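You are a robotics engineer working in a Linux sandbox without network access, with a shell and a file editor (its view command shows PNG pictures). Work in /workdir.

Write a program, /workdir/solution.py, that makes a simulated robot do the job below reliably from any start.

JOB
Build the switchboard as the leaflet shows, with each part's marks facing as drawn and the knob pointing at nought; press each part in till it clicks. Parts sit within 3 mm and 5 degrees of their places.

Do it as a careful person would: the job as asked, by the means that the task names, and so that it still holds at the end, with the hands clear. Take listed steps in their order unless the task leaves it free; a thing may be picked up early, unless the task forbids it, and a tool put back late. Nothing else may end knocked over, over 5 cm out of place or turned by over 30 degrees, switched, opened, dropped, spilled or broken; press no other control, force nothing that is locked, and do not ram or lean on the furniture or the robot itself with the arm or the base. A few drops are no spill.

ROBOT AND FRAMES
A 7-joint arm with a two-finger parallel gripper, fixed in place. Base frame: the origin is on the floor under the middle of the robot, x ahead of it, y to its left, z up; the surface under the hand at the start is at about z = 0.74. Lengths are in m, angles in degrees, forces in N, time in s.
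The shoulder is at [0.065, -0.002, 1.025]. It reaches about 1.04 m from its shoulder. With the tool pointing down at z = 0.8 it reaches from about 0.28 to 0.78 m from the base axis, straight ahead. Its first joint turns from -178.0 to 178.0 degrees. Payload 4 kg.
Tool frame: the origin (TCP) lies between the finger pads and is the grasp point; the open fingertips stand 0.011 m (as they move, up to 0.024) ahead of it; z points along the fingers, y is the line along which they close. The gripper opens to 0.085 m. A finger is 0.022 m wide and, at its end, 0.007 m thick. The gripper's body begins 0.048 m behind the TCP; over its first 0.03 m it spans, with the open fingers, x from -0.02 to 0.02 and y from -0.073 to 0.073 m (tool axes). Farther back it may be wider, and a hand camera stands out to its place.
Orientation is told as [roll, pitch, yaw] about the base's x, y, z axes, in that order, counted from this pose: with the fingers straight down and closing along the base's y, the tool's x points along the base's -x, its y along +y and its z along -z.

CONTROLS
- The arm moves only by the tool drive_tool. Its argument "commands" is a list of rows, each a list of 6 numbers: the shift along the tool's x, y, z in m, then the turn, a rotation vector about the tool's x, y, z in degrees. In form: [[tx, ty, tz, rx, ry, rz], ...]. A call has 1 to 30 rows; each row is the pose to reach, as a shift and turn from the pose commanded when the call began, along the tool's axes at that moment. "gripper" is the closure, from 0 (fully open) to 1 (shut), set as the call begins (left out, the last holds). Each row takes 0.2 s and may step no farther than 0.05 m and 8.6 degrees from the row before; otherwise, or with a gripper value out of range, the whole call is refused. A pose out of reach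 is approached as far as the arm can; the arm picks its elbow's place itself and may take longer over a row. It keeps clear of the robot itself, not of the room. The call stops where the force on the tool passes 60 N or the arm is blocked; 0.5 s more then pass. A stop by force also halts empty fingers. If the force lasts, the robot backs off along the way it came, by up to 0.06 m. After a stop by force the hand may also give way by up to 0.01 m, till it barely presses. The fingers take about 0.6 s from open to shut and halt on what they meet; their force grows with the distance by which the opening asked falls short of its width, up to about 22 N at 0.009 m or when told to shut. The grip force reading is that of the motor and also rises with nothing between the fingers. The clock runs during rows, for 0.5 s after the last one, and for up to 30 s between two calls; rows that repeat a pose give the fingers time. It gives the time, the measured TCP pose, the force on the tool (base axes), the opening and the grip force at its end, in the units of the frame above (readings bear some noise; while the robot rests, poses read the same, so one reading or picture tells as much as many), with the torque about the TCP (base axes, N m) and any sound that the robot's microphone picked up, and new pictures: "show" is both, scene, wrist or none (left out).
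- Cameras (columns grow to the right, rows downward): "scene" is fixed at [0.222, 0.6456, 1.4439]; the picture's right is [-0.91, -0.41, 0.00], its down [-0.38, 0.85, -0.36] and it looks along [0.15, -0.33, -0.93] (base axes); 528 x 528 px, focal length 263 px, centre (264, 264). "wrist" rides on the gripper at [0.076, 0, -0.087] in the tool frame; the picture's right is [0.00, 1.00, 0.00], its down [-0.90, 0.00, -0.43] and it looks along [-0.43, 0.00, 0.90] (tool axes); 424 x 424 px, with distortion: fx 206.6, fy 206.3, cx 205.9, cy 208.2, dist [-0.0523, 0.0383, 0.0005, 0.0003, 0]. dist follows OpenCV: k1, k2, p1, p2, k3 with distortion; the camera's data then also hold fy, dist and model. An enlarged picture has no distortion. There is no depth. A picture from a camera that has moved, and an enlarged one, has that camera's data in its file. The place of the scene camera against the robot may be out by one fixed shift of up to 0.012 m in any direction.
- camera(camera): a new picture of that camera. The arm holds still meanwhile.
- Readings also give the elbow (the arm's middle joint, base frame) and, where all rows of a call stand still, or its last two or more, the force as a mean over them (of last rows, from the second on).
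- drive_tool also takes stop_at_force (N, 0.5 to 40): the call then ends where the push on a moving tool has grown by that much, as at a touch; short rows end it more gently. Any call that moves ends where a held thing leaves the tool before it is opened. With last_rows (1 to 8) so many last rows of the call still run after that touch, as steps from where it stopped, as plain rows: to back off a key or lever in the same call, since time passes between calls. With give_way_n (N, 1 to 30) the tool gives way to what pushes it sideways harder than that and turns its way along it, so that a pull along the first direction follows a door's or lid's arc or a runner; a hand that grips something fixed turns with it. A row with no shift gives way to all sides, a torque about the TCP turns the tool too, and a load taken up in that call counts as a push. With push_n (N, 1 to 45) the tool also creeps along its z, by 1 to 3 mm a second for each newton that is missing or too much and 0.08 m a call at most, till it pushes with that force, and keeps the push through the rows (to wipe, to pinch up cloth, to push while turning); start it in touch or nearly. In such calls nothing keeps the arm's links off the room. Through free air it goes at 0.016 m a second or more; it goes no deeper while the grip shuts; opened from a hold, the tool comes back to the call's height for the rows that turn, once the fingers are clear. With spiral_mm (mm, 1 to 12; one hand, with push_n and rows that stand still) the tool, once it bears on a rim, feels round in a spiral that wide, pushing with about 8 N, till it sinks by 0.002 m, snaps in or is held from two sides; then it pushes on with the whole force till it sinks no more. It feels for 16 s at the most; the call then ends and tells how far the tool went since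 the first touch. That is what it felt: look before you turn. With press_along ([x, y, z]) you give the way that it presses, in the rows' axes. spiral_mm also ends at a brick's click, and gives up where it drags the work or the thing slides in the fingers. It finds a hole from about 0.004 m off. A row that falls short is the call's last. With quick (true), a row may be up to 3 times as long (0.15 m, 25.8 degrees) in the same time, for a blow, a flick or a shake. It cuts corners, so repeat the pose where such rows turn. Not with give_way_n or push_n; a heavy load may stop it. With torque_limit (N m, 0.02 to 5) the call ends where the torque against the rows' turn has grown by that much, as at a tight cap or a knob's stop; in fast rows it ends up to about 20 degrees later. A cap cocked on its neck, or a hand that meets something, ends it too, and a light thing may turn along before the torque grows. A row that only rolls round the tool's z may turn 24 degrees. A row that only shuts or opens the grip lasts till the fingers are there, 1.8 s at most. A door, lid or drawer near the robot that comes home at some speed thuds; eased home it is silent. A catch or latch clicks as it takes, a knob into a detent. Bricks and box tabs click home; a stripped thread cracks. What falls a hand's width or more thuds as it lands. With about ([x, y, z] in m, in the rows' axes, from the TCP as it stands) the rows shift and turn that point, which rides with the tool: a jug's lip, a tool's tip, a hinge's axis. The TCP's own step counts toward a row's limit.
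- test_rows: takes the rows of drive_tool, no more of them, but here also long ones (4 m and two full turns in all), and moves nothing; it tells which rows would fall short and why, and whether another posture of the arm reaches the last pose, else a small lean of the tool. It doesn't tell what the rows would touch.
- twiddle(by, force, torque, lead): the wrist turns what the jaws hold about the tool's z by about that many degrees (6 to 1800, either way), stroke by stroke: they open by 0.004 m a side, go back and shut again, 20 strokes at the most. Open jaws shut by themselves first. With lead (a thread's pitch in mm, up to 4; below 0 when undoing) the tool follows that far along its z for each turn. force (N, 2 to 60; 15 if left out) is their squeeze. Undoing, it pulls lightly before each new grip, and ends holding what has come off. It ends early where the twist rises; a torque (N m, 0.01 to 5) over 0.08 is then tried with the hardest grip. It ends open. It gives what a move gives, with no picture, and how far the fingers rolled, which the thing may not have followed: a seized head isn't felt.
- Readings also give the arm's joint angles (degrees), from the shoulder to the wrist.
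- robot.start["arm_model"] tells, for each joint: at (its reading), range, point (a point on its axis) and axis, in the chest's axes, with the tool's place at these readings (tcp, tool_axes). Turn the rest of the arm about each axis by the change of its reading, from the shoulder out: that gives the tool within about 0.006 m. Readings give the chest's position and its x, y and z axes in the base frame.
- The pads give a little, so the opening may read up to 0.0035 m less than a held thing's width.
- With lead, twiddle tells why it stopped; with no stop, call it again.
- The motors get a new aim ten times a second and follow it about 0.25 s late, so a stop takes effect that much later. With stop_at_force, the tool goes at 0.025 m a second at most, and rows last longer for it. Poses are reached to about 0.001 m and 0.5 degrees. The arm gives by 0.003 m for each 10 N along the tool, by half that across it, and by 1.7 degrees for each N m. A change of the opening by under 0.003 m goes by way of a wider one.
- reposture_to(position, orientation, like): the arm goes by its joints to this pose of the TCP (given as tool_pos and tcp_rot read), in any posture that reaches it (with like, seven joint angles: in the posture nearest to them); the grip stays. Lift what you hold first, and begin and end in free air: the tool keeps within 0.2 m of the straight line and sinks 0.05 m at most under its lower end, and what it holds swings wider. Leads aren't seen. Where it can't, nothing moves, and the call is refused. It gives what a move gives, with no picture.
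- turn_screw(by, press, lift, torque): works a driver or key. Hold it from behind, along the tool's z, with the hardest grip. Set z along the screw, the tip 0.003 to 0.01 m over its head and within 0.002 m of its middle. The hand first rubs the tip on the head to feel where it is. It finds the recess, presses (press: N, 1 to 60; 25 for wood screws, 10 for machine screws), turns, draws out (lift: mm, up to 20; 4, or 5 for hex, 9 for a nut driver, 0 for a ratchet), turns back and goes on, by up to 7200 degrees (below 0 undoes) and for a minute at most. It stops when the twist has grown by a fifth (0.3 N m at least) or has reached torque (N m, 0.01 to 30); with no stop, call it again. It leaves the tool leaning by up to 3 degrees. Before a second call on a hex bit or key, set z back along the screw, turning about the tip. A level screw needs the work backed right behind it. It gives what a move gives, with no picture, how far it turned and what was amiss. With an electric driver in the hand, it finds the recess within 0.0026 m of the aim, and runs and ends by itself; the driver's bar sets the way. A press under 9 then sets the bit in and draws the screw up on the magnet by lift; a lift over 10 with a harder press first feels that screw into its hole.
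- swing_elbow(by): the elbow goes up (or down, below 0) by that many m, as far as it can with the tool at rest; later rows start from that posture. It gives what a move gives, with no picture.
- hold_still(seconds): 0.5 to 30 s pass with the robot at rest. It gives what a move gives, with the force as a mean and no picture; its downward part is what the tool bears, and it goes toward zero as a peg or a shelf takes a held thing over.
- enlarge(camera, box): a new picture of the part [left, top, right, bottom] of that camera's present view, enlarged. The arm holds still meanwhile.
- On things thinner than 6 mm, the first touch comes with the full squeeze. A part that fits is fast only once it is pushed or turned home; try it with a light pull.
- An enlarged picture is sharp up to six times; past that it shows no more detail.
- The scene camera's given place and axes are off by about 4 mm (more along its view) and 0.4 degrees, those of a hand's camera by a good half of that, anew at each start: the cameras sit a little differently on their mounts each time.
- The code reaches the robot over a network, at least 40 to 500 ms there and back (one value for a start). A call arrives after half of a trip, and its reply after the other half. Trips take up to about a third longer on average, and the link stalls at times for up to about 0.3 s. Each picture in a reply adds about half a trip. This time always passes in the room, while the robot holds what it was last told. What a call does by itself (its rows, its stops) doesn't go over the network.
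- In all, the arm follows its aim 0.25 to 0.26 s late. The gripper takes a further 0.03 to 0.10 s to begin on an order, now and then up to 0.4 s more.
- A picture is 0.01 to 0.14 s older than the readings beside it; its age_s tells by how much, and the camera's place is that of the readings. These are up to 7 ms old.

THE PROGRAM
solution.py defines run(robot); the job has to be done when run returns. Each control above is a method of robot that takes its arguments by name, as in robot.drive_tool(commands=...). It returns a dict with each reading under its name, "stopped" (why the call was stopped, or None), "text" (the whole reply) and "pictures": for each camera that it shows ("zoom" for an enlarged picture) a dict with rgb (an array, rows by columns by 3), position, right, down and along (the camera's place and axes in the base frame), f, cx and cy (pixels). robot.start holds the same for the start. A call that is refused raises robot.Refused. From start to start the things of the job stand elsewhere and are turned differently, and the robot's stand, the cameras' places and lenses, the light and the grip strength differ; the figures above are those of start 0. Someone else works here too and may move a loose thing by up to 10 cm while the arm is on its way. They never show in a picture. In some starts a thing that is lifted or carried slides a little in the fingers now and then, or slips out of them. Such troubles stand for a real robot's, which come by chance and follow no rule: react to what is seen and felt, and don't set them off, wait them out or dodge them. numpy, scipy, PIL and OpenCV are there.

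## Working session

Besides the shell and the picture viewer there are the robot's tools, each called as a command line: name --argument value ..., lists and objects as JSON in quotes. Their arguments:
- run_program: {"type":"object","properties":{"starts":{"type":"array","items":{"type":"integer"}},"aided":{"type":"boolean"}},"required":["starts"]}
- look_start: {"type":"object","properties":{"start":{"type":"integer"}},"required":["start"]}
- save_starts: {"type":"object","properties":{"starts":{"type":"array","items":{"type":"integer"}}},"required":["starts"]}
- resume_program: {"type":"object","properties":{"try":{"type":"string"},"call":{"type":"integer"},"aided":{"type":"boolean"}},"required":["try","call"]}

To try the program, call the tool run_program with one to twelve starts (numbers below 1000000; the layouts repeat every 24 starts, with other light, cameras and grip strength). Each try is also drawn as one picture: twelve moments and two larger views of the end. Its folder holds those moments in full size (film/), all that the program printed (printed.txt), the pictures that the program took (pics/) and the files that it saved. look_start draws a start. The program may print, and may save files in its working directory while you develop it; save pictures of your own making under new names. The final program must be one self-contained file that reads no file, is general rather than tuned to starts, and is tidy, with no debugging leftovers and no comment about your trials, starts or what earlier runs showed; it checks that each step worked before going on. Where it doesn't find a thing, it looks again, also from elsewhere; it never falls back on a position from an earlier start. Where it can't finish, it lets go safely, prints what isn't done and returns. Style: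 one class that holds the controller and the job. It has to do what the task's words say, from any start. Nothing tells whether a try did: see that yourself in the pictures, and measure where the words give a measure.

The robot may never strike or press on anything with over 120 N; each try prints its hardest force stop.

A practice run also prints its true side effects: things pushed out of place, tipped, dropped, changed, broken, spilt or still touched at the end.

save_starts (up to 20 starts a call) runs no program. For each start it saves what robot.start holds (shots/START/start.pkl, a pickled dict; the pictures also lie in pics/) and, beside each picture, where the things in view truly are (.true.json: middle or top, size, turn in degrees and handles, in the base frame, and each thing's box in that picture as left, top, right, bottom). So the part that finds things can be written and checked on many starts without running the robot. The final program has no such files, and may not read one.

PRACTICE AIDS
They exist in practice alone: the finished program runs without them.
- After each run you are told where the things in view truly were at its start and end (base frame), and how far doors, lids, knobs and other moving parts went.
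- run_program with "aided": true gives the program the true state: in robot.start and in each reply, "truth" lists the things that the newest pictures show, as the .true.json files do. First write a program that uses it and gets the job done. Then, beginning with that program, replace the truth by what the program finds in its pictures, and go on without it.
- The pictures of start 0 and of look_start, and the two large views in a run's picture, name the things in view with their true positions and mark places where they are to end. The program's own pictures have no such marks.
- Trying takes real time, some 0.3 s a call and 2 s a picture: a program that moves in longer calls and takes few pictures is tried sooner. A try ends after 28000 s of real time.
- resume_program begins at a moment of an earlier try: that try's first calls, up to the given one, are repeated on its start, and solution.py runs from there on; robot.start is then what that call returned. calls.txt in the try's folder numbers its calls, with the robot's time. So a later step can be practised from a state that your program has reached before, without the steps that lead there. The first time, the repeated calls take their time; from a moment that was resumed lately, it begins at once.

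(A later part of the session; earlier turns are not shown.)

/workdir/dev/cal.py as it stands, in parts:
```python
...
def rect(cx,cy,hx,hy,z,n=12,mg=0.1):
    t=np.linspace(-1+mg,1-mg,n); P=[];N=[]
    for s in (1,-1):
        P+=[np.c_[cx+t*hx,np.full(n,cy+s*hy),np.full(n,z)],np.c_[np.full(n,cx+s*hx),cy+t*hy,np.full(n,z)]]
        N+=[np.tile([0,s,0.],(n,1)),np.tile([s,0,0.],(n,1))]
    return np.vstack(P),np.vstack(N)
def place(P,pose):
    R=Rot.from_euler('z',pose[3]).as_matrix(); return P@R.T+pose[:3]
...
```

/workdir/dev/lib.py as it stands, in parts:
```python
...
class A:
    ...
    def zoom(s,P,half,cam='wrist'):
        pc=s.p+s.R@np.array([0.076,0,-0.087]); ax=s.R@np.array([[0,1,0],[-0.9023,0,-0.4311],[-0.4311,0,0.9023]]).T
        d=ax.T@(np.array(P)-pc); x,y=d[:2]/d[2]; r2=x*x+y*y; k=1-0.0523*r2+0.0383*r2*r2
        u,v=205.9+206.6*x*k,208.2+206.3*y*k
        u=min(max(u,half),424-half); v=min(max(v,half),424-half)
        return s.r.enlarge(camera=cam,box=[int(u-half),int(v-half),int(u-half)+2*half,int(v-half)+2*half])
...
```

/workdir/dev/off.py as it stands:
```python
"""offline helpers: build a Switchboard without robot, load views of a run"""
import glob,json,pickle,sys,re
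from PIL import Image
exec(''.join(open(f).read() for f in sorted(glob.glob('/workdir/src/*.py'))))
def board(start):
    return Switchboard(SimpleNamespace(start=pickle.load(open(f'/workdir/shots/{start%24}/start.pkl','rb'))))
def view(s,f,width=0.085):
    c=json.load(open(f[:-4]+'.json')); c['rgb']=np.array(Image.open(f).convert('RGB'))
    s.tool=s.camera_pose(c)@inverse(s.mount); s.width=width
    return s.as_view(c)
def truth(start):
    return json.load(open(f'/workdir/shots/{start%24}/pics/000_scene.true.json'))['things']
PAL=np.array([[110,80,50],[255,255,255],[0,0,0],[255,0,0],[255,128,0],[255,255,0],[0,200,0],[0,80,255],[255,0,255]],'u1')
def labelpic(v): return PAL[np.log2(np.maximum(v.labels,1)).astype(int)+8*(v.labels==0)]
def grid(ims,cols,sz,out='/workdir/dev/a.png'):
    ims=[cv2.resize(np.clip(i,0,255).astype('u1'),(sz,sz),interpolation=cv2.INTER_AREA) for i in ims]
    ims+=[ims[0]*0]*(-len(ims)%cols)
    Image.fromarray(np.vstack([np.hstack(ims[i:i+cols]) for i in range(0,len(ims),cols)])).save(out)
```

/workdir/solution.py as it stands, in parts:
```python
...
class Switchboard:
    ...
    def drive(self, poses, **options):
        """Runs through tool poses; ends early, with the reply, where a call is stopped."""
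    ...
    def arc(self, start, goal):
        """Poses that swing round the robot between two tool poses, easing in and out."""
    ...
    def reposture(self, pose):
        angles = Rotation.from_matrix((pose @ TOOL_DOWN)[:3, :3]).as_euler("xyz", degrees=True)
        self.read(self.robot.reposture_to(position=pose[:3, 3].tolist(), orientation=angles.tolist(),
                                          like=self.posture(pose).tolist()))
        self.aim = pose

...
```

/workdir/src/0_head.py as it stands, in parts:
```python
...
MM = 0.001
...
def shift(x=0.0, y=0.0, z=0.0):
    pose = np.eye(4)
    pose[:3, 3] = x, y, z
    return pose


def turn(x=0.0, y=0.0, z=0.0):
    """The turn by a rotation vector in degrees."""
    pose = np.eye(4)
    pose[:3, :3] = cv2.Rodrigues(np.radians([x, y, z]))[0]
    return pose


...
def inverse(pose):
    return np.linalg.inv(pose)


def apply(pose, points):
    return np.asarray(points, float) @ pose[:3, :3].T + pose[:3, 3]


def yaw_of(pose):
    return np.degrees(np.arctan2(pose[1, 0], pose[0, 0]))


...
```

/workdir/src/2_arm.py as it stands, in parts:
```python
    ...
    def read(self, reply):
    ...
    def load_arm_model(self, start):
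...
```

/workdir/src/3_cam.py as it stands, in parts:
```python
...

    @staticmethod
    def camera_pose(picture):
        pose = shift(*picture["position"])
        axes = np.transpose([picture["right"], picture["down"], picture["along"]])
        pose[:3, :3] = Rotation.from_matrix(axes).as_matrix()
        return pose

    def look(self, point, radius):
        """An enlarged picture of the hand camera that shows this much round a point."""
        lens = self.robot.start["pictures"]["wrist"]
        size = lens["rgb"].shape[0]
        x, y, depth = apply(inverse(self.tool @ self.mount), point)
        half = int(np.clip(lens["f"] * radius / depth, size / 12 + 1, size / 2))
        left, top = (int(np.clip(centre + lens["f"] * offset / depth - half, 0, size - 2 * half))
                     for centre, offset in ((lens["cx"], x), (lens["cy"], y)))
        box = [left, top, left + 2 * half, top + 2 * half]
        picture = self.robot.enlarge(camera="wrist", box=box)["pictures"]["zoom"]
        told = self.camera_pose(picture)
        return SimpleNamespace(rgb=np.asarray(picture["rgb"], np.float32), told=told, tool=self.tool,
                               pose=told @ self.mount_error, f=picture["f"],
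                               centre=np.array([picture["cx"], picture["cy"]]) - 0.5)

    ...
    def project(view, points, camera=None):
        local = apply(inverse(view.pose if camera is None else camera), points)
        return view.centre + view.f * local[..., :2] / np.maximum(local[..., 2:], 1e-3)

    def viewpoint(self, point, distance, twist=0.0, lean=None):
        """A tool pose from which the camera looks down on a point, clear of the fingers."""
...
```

```bash
cd /workdir; python3 - <<'E'
h=open('src/0_head.py').read()
h+='''def rect(half_x, half_y, z, x=0.0, y=0.0):
    """The corners of a level rectangle, anticlockwise; sizes are given in mm."""
    return MM * np.array([[x + half_x, y + half_y, z], [x - half_x, y + half_y, z],
                          [x - half_x, y - half_y, z], [x + half_x, y - half_y, z]])


def disc(radius, z, x=0.0, y=0.0):
    angle = np.arange(24) * np.pi / 12
    return MM * np.c_[x + radius * np.cos(angle), y + radius * np.sin(angle), np.full(24, z)]


def spread(outline, count):
    """Points spaced evenly round an outline, and the number of the side that each is on."""
    closed = np.vstack([outline, outline[:1]])
    run = np.r_[0, np.cumsum(np.linalg.norm(np.diff(closed, axis=0), axis=1))]
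    at = (np.arange(count) + 0.5) / count * run[-1]
    return np.transpose([np.interp(at, run, axis) for axis in closed.T]), np.searchsorted(run, at) - 1


def patch(colours, *outlines, count=12):
    """Points of a part that should show one of these colours."""
    return colours, np.vstack([spread(outline, count // len(outlines))[0] for outline in outlines])


def edge(outline, channel, depth=0.0, hole=False, count=48):
    """An outline, with walls that deep (mm), where the channel falls from the part outward."""
    points, side = spread(outline, count)
    along = (np.roll(outline, -1, axis=0) - outline)[side]
    along /= np.linalg.norm(along, axis=1, keepdims=True)
    keep = np.linalg.norm(points[:, None] - outline, axis=2).min(axis=1) > (len(outline) == 4) * MM
    outward = np.cross(along, [0, 0, -1 if hole else 1])
    return SimpleNamespace(points=points[keep], along=along[keep], outward=outward[keep],
                           channel=np.array(channel), depth=depth * MM)


'''
open('src/0_head.py','w').write(h)
E
cat > src/1_class.py <<'E'
# Colour labels, as bits, and the mixes of red, green and blue in which edges are sought.
TABLE, WHITE, DARK, RED, ORANGE, YELLOW, GREEN, BLUE = (1 << bit for bit in range(8))
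ANY = 255
TABLE_TINT = np.array([1.12, 1.0, 0.85])
BRIGHT, DIM = (0.33, 0.34, 0.33), (-0.33, -0.34, -0.33)
WARM, COLD = (1.0, 0.0, -1.0), (-1.0, 0.0, 1.0)


def kind(size, symmetry, patches, edges):
    """A kind of part: its size in mm, the turn that leaves it alike and how it looks."""
    return SimpleNamespace(size=MM * np.array(size), symmetry=symmetry, patches=patches, edges=edges)


def module(width, top, symmetry, *face):
    half = width / 2
    return kind((width, 44.6, top), symmetry,
                [patch(WHITE, rect(half - 1.3, 21, 35), count=20),
                 patch(ANY - WHITE, rect(half + 6, 28.5, 35), count=20), *face],
                [edge(rect(half, 22.3, 35), BRIGHT, 8)])


def terminal(colour):
    return kind((48, 14, 16), 180,
                [patch(YELLOW | ORANGE | WHITE, rect(20, 3.6, 16), count=20),
                 patch(YELLOW | ORANGE, rect(20, 3.6, 16), count=20),
                 patch(colour, rect(23, 6, 10), count=24),
                 patch(TABLE, rect(30, 13, 6), count=20)], [])


SOCKET_PINS = ((0, 11.4), (-9.5, -9), (9.5, -9))
KINDS = {
    "blue terminal": terminal(BLUE),
    "green terminal": terminal(GREEN),
    "regulator": module(
        44.4, 44, 360, patch(DARK, rect(1.8, 1, 35, -16, 17.5)),
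        patch(WHITE, *(disc(1, 35, x, y) for x, y in ((16, 17.5), (-17.5, -16), (17.5, 16), (16, -17.5)))),
        patch(WHITE, disc(12, 35))),
    "socket": module(
        44.4, 35, 360, *(patch(DARK, disc(1.2, 35, x, y), count=6) for x, y in SOCKET_PINS),
        patch(WHITE, *(disc(1.5, 35, x, -y) for x, y in SOCKET_PINS))),
    "rocker": module(22, 39, 360, patch(DARK, rect(4, 0.8, 37, 0, 14)),
                     patch(WHITE, rect(2, 12, 37, 0, -4))),
    "usb": module(22, 35, 360, patch(BLUE, rect(6, 1.8, 35, 0, -14.5)),
                  patch(DARK | BLUE, rect(2, 6, 35, 0, 4.5))),
    "bell push": module(22, 40, 180, patch(YELLOW | ORANGE, disc(6, 40)),
                        patch(WHITE, rect(6, 2, 35, 0, 17), rect(6, 2, 35, 0, -17))),
    "indicator": module(22, 38, 180, patch(RED, rect(6.5, 16, 38), count=20)),
    "fuse module": module(22, 35, 180, patch(DARK | TABLE, rect(2.5, 11, 35), count=20),
                          patch(WHITE, rect(6, 1.5, 35, 0, 17.5), rect(6, 1.5, 35, 0, -17.5))),
    "fuse carrier": kind(
        (14, 30, 24), 180,
        [patch(ORANGE, rect(5.5, 13.5, 23), count=20), patch(ANY - ORANGE, rect(11, 19, 20), count=20),
         patch(TABLE, rect(16, 24, 12), count=20)],
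        [edge(rect(7, 15, 24), WARM, 10)]),
    "knob": kind(
        (28, 28, 16), 360,
        [patch(DARK, disc(12, 16), count=20), patch(DARK, rect(6, 3, 16, 0, -5)),
         patch(WHITE, rect(0.3, 3.5, 16, 0, 7.4), count=8), patch(TABLE, disc(20, 8), count=20)],
        [edge(disc(14, 15), DIM, 15), edge(rect(1, 4.8, 16, 0, 7.4), BRIGHT, count=24)]),
    "frame": kind(
        (236, 152, 10), 360,
        [patch(DARK, rect(111, 70, 10), count=32), patch(DARK, rect(85, 10, 10), count=16),
         patch(ANY - DARK, rect(78, 10, 10, 0, 37.5), rect(78, 10, 10, 0, -37.5), count=32),
         patch(ANY - DARK, rect(127, 85, 10), count=32), patch(RED, rect(3, 1.5, 10, 0, 65), count=8)],
        []),
    "cover": kind(
        (246, 163, 17), 180,
        [patch(DARK, rect(115, 74, 7), count=32), patch(DARK, rect(82, 11, 7), count=16),
         patch(ANY - DARK, rect(80, 13, 7, 0, 37.5), rect(80, 13, 7, 0, -37.5), count=32),
         patch(ANY - DARK, rect(132, 90, 7), count=32), patch(DARK, rect(3, 1.5, 10, 0, 65), count=8),
         patch(DARK, rect(3, 1.5, 10, 0, -65), count=8)],
        []),
    "box": kind(
        (236, 152, 45), 360,
        [patch(ANY - TABLE, rect(114, 72, 45), count=32), patch(WHITE, rect(85, 30, 3), count=16),
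         patch(TABLE, rect(130, 88, 30), count=32), patch(GREEN, rect(26, 9, 7, -50), count=20),
         patch(BLUE, rect(26, 9, 7, 50), count=20)],
        [edge(rect(118, 76, 44.8), BRIGHT, None and 0 or 0, count=96)]),
}

# The gripper's reach ahead of the TCP by its opening, and a finger as blocks: from and to
# (behind its tip), half its width and its thickness.
TIP = (MM * np.array([21, 34, 47, 60, 85]), MM * np.array([24, 23, 21.4, 19, 11]))
FINGER = MM * np.array([[0, 18, 11, 7.5], [18, 38, 13.5, 16], [38, 62, 20, 30]])

ELBOW = (22, 141)
JOINT_ROOM = np.array([170, 120, 120, 145, 150, 112, 160])
SIGHT = np.radians(8)


class Switchboard:
    def __init__(self, robot):
        self.robot = robot
        self.read(robot.start)
        self.aim = self.tool
        self.load_arm_model(robot.start)
        self.mount = inverse(self.tool) @ self.camera_pose(robot.start["pictures"]["wrist"])
        self.mount_error = np.eye(4)
        self.table_colour = None
        self.table = 0.74

E
python3 - <<'E'
s=open('/workdir/src/3_cam.py').read()
a=s.index('        picture = self.robot.enlarge'); b=s.index('    @staticmethod\n    def project')
s=s[:a]+'''        return self.as_view(self.robot.enlarge(camera="wrist", box=box)["pictures"]["zoom"])

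    def as_view(self, picture):
        """A picture with its camera, white-balanced and labelled by colour; 0 marks the gripper."""
        told = self.camera_pose(picture)
        view = SimpleNamespace(told=told, pose=told @ self.mount_error, f=picture["f"],
                               centre=np.array([picture["cx"], picture["cy"]]) - 0.5)
        rgb = np.asarray(picture["rgb"], np.float32)
        hidden = np.zeros(rgb.shape[:2], np.uint8)
        for block in self.gripper_blocks(self.width, 0.7 * MM):
            corners = self.project(view, apply(self.tool, block))
            cv2.fillConvexPoly(hidden, cv2.convexHull(corners.round().astype(np.int32)), 1)
        if self.table_colour is None:
            self.table_colour = np.median(rgb[hidden == 0], axis=0)
        view.rgb = (rgb * (100 * TABLE_TINT / self.table_colour)).astype(np.float32)
        view.labels = self.label(view.rgb, hidden == 0)
        return view

    @staticmethod
    def label(rgb, seen):
        smooth = cv2.GaussianBlur(rgb, (0, 0), 0.6)
        hue, saturation, value = cv2.split(cv2.cvtColor(smooth, cv2.COLOR_RGB2HSV))
        wood = (hue > 12) & (hue < 52) & (saturation > 0.14) & (saturation < 0.42) & (value > 30)
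        shrunk = cv2.resize(np.dstack([value * wood * seen, wood * seen]).astype(np.float32), (53, 53),
                            interpolation=cv2.INTER_AREA)
        total, share = cv2.split(cv2.resize(cv2.GaussianBlur(shrunk, (0, 0), 6), value.shape[::-1]))
        light = value / ((total + 2) / (share + 0.02))
        vivid = (saturation > 0.3) & (value > 14)
        labels = np.select(
            [~seen, wood & (light < 1.3), vivid & ((hue < 12) | (hue > 330)),
             vivid & (hue < 31), vivid & (hue < 70), vivid & (hue < 170), vivid & (hue < 260),
             light > 1.2],
            [0, TABLE, RED, ORANGE, YELLOW, GREEN, BLUE, WHITE], DARK)
        return labels.astype(np.uint8)

'''+s[b:]
s+='''    # ------------------------------------------------------------------ recognising parts

    def likeness(self, view, name, centres, yaws, base=np.eye(4)):
        """How well the colours fit a part at each centre and yaw (in the base given), 0 to 1."""
        camera = inverse(view.pose) @ base
        middles = apply(camera, centres).astype(np.float32)[:, None, None]
        turns = np.array([camera[:3, :3] @ turn(z=yaw)[:3, :3] for yaw in yaws], np.float32)
        labels = np.pad(view.labels, 1)
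        product = np.ones((len(centres), len(yaws)), np.float32)
        for colours, points in KINDS[name].patches:
            local = middles + np.einsum("yij,pj->ypi", turns, points.astype(np.float32))
            column, row = (np.clip(local[..., axis] / local[..., 2] * view.f + view.centre[axis] + 1.5,
                                   0, len(labels) - 1).astype(np.int32) for axis in (0, 1))
            shown = labels[row, column]
            seen = np.count_nonzero(shown, axis=2)
            right = np.count_nonzero(shown & colours, axis=2)
            product *= (right + 0.05) / np.maximum(seen, 0.6 * len(points))
        return product ** (1 / len(KINDS[name].patches))

    def match(self, view, name, centres, pitch, base=np.eye(4), least=0.5):
        """Where such parts show near these centres, which are a pitch apart: (score, pose) each."""
        part = KINDS[name]
        yaw_step = np.degrees(1.3 * pitch / (np.hypot(*part.size[:2]) / 2))
        yaws = np.arange(0, part.symmetry, yaw_step)
        found = []
        if len(centres) == 0:
            return found
        scores = np.vstack([self.likeness(view, name, centres[i:i + 400], yaws, base)
                            for i in range(0, len(centres), 400)])
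        while scores.max() > 0.6 * least and len(found) < 12:
            at, turned = np.unravel_index(scores.argmax(), scores.shape)
            scores[np.linalg.norm(centres - centres[at], axis=1) < 0.7 * min(part.size[:2])] = 0
            near = self.lattice(centres[at], 1.4 * pitch, pitch / 3)
            near_yaws = yaws[turned] + yaw_step * np.linspace(-1.5, 1.5, 10)
            fine = self.likeness(view, name, near, near_yaws, base)
            places, turns = np.nonzero(fine > 0.97 * fine.max())
            pose = base @ shift(*near[places].mean(axis=0)) @ turn(z=near_yaws[turns].mean())
            found.append((float(fine.max()), pose))
        return sorted((hit for hit in found if hit[0] > least), key=lambda hit: -hit[0])

    @staticmethod
    def lattice(centre, radius, pitch):
        steps = pitch * np.arange(-int(radius / pitch), int(radius / pitch) + 1)
        x, y = np.meshgrid(steps, steps)
        return centre + np.c_[x.ravel(), y.ravel(), np.zeros(x.size)]

    def labels_at(self, view, points):
        column, row = np.moveaxis(np.clip(self.project(view, points) + 1.5, 0, len(view.labels) + 1), -1, 0)
        return np.pad(view.labels, 1)[row.astype(int), column.astype(int)]

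    def detect(self, view, name, centre, radius, least=0.5):
        """All parts of a kind that stand within a radius of a point, at its height."""
        size = KINDS[name].size
        large = size[0] > 0.1
        pitch = (5 if large else 2) * MM
        centres = self.lattice(centre, radius, pitch)
        top = centres + [0, 0, min(size[2], 35 * MM) - 2 * MM]
        if large:
            keep = (self.labels_at(view, top) & (WHITE if name == "box" else WHITE | DARK)) > 0
        else:
            keep = self.labels_at(view, top) > TABLE
            centres, top = centres[keep], top[keep]
            ring = self.labels_at(view, top[:, None] + disc(np.hypot(*size[:2]) / 2 / MM + 6, -8))
            keep = np.count_nonzero(ring == TABLE, axis=1) >= 6
        return self.match(view, name, centres[keep], pitch, least=least)

    @staticmethod
    def gripper_blocks(opening, margin=0.0):
        """The gripper as blocks, each given by its eight corners in the tool frame."""
        tip, gap = np.interp(opening, *TIP), opening / 2
        spans = [((-half, half), (side * gap, side * (gap + thick)), (tip - end, tip - begin))
                 for begin, end, half, thick in FINGER for side in (-1, 1)]
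        spans.append(((-0.02, 0.02), (-0.073, 0.073), (-0.078, -0.048)))
        return [np.array(np.meshgrid(*((min(span) - margin, max(span) + margin) for span in block)))
                .reshape(3, -1).T for block in spans]

'''
open('/workdir/src/3_cam.py','w').write(s)
E
cat > dev/t4.py <<'E'
exec(open('dev/off.py').read()); import time
ims=[]
for run,st in (('010_start0',0),('010_start2',2)):
    s=board(st); fs=sorted(glob.glob(f'runs/{run}/pics/*zoom.png'))
    v=view(s,fs[0]); t=time.time()
    for n in ('box','frame','cover'): print(n,[(round(a,2),np.round(p[:2,3],3),round(yaw_of(p))) for a,p in s.detect(v,n,np.array([0.62,0.12,0.74]),0.5,0.3)],round(time.time()-t,1))
    ims.append(labelpic(v))
    for f in (fs[-1:] if st==0 else fs[1:2]+fs[-8:]):
        v=view(s,f); ims.append(labelpic(v))
grid(ims,4,400)
E
python3 dev/t4.py
```

```text
box [(0.41, array([0.56 , 0.423]), -46)] 1.5
frame [(0.37, array([0.843, 0.318]), -53), (0.3, array([0.816, 0.421]), -141)] 4.1
cover [(0.7, array([0.315, 0.041]), 27), (0.7, array([0.154, 0.197]), 5), (0.69, array([ 0.199, -0.062]), 149), (0.66, array([0.204, 0.092]), 173), (0.65, array([0.771, 0.301]), 36), (0.59, array([ 0.889, -0.22 ]), 123), (0.59, array([ 0.132, -0.15 ]), 31), (0.57, array([ 0.618, -0.322]), 143), (0.57, array([ 0.507, -0.208]), 134), (0.57, array([ 0.407, -0.308]), 135), (0.56, array([0.744, 0.451]), 41), (0.54, array([ 0.366, -0.07 ]), 147)] 5.5
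box [] 0.8
frame [(1.0, array([0.796, 0.241]), 0), (0.52, array([0.725, 0.318]), -100), (0.33, array([ 0.933, -0.114]), -169), (0.31, array([ 0.754, -0.293]), -79)] 2.4
cover [(0.99, array([0.805, 0.242]), -2), (0.8, array([ 0.751, -0.276]), 103), (0.79, array([0.695, 0.243]), 178), (0.71, array([ 0.12, -0.12]), 19), (0.7, array([ 0.163, -0.001]), 35), (0.68, array([0.202, 0.127]), 171), (0.62, array([0.124, 0.205]), 84), (0.6, array([0.231, 0.594]), 99), (0.56, array([ 0.236, -0.103]), 11), (0.46, array([0.234, 0.481]), 11), (0.39, array([0.697, 0.125]), 130), (0.35, array([ 0.644, -0.035]), 175)] 3.3
```

View /workdir/dev/a.png

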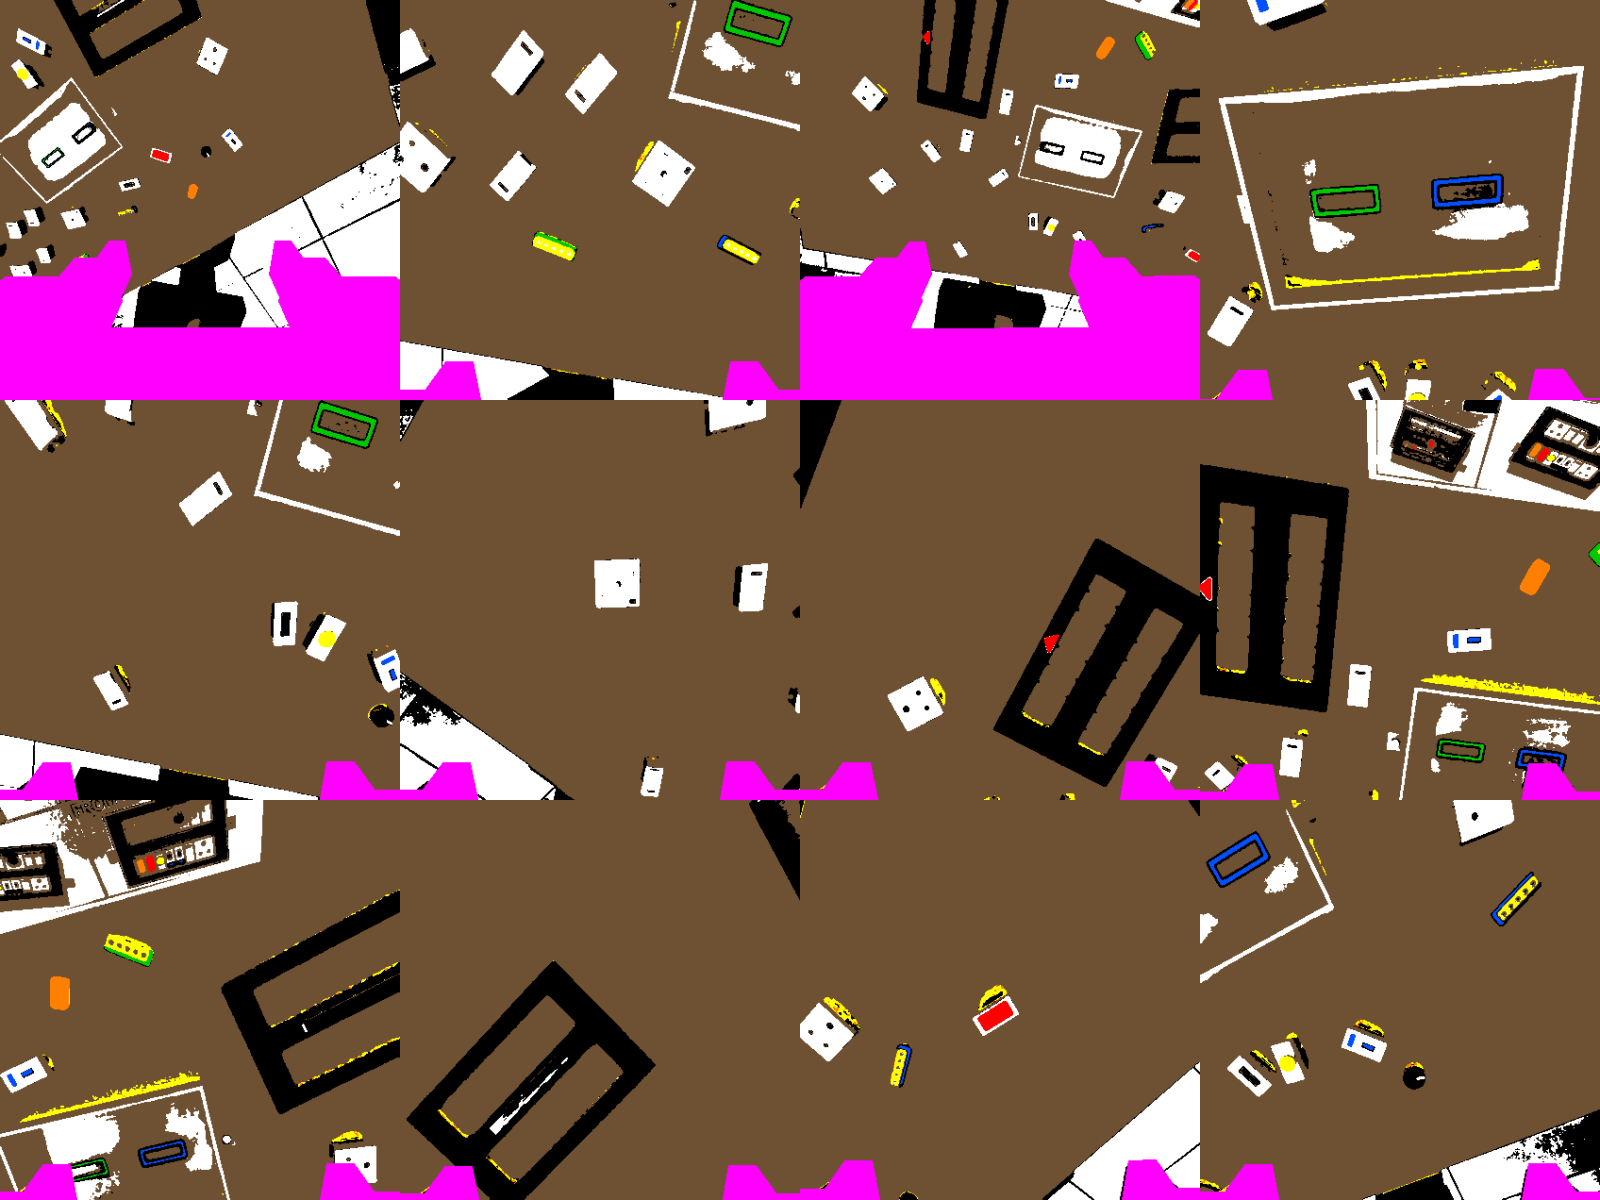

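```bash
cd /workdir; python3 - <<'E'
import re
def sub(f,a,b):
    s=open(f).read(); assert a in s,(f,a); open(f,'w').write(s.replace(a,b))
sub('src/1_class.py','TABLE, WHITE, DARK, RED, ORANGE, YELLOW, GREEN, BLUE = (1 << bit for bit in range(8))\nANY = 255','TABLE, WHITE, DARK, RED, ORANGE, YELLOW, GREEN, BLUE, BEIGE = (1 << bit for bit in range(9))\nANY = 511')
sub('src/1_class.py','''        [patch(ANY - TABLE, rect(114, 72, 45), count=32), patch(WHITE, rect(85, 30, 3), count=16),
         patch(TABLE, rect(130, 88, 30), count=32), patch(GREEN, rect(26, 9, 7, -50), count=20),
         patch(BLUE, rect(26, 9, 7, 50), count=20)],
        [edge(rect(118, 76, 44.8), BRIGHT, None and 0 or 0, count=96)]),''','''        [patch(WHITE | BEIGE, rect(113, 71, 45), count=32), patch(WHITE | BEIGE, rect(90, 30, 3), count=16),
         patch(TABLE, rect(128, 86, 40), count=32, need=0.7),
         patch(GREEN | DARK, rect(26, 9, 7, -50), count=20, need=0.5),
         patch(BLUE | DARK, rect(26, 9, 7, 50), count=20, need=0.5)],
        [edge(rect(118, 76, 44.8), BRIGHT, 44.8, count=96)]),''')
sub('src/1_class.py','patch(YELLOW | ORANGE | WHITE, rect(20, 3.6, 16), count=20),\n                 patch(YELLOW | ORANGE, rect(20, 3.6, 16), count=20),','patch(YELLOW | ORANGE, rect(20, 3.6, 16), count=20, need=0.6),')
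sub('src/1_class.py','rect(23, 6, 10), count=24)','rect(23, 6, 10), count=24, need=0.45)')
sub('src/1_class.py','rect(30, 13, 6), count=20)','rect(30, 13, 6), count=20, need=0.7)')
sub('src/1_class.py','patch(TABLE, rect(16, 24, 12), count=20)','patch(TABLE, rect(16, 24, 12), count=20, need=0.7)')
sub('src/1_class.py','patch(TABLE, disc(20, 8), count=20)','patch(TABLE, disc(20, 8), count=20, need=0.7)')
sub('src/1_class.py','rect(half - 1.3, 21, 35), count=20)','rect(half - 1.3, 21, 35), count=20, need=0.8)')
sub('src/1_class.py','rect(half + 6, 28.5, 35), count=20)','rect(half + 6, 28.5, 35), count=20, need=0.8)')
sub('src/0_head.py','''def patch(colours, *outlines, count=12):
    """Points of a part that should show one of these colours."""
    return colours, np.vstack([spread(outline, count // len(outlines))[0] for outline in outlines])''','''def patch(colours, *outlines, count=12, need=1.0):
    """Points of a part, of which a share is needed to show one of these colours."""
    points = np.vstack([spread(outline, count // len(outlines))[0] for outline in outlines])
    return colours, points.astype(np.float32), need''')
sub('src/3_cam.py','''for colours, points in KINDS[name].patches:
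            local = middles + np.einsum("yij,pj->ypi", turns, points.astype(np.float32))''','''for colours, points, need in KINDS[name].patches:
            local = middles + np.einsum("yij,pj->ypi", turns, points)''')
sub('src/3_cam.py','''            right = np.count_nonzero(shown & colours, axis=2)
            product *= (right + 0.05) / np.maximum(seen, 0.6 * len(points))
        return product ** (1 / len(KINDS[name].patches))''','''            share = np.count_nonzero(shown & colours, axis=2) / np.maximum(seen, 0.6 * len(points))
            product *= 0.8 * np.minimum(share / need, 1) + 0.2 * share
        return product''')
sub('src/3_cam.py','while scores.max() > 0.6 * least','while scores.max() > 0.3 * least')
sub('src/3_cam.py','''(hue < 52) & (saturation > 0.14) & (saturation < 0.42) & (value > 30)''','''(hue < 44) & (saturation > 0.14) & (saturation < 0.42)
        shade = (hue > 12) & (hue < 60) & (saturation > 0.25) & (saturation < 0.68) & (value < 40)''')
sub('src/3_cam.py','''            [~seen, wood & (light < 1.3), vivid & ((hue < 12) | (hue > 330)),''','''            [~seen, (wood & (light < 1.4)) | shade, beige, vivid & ((hue < 12) | (hue > 330)),''')
sub('src/3_cam.py','[0, TABLE, RED,','[0, TABLE, BEIGE, RED,')
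sub('src/3_cam.py','''        vivid = (saturation''','''        beige = (hue >= 44) & (hue < 80) & (saturation > 0.13) & (saturation < 0.42) & (value > 40)
        vivid = (saturation''')
sub('src/3_cam.py','labels.astype(np.uint8)','labels.astype(np.uint16)')
sub('src/3_cam.py','(WHITE if name == "box"','(WHITE | BEIGE if name == "box"')
sub('dev/off.py','[0,80,255],[255,0,255]]','[0,80,255],[170,190,140],[255,0,255]]')
sub('dev/off.py','+8*(v','+9*(v')
open('dev/sub.py','w').write('''def sub(f,a,b):
    f='/workdir/'+f; s=open(f).read(); assert s.count(a)>=1,(f,a); open(f,'w').write(s.replace(a,b))
''')
E
cat > dev/e2.py <<'E'

def run(robot):
    s=Switchboard(robot)
    P=np.array([0.6,0.16,0.74])
    s.reposture(s.viewpoint(P,0.5))
    v=s.look(P,0.45)
    sc,B=s.detect(v,'box',P,0.5,0.3)[0]
    if B[:2,1]@B[:2,3]<0: B=B@turn(z=180)
    print('box',round(sc,2),np.round(B[:2,3],3),round(yaw_of(B)))
    np.save('box.npy',B)
    C=apply(B,[0,0,0.03])
    for tw,lean,d in ((0,0,0.3),(-90,0,0.3),(0,25,0.28),(90,0,0.3),(0,-12,0.24)):
        T=s.viewpoint(C,d,tw,lean)
        if T is None: print('no',tw,lean); continue
        s.drive(s.arc(s.aim,T)); s.look(C,0.15)
    for x,y in ((-0.14,-0.18),(-0.42,-0.18),(-0.42,0.16),(-0.14,0.16),(0.14,0.16),(0.42,0.16),(0.42,-0.18),(0.14,-0.18)):
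        P=apply(B,[x,y,0.02]); T=s.viewpoint(P,0.40)
        s.drive(s.arc(s.aim,T)); s.look(P,0.21)
E
python3 dev/t4.py; cat src/*.py dev/e2.py > solution.py
```

```text
box [(0.63, array([0.558, 0.424]), -45)] 2.0
frame [] 4.5
cover [] 5.8
box [(0.72, array([ 0.647, -0.047]), -89)] 1.0
frame [(1.0, array([0.793, 0.241]), -1)] 2.7
cover [(0.86, array([0.806, 0.241]), 179)] 3.4
```

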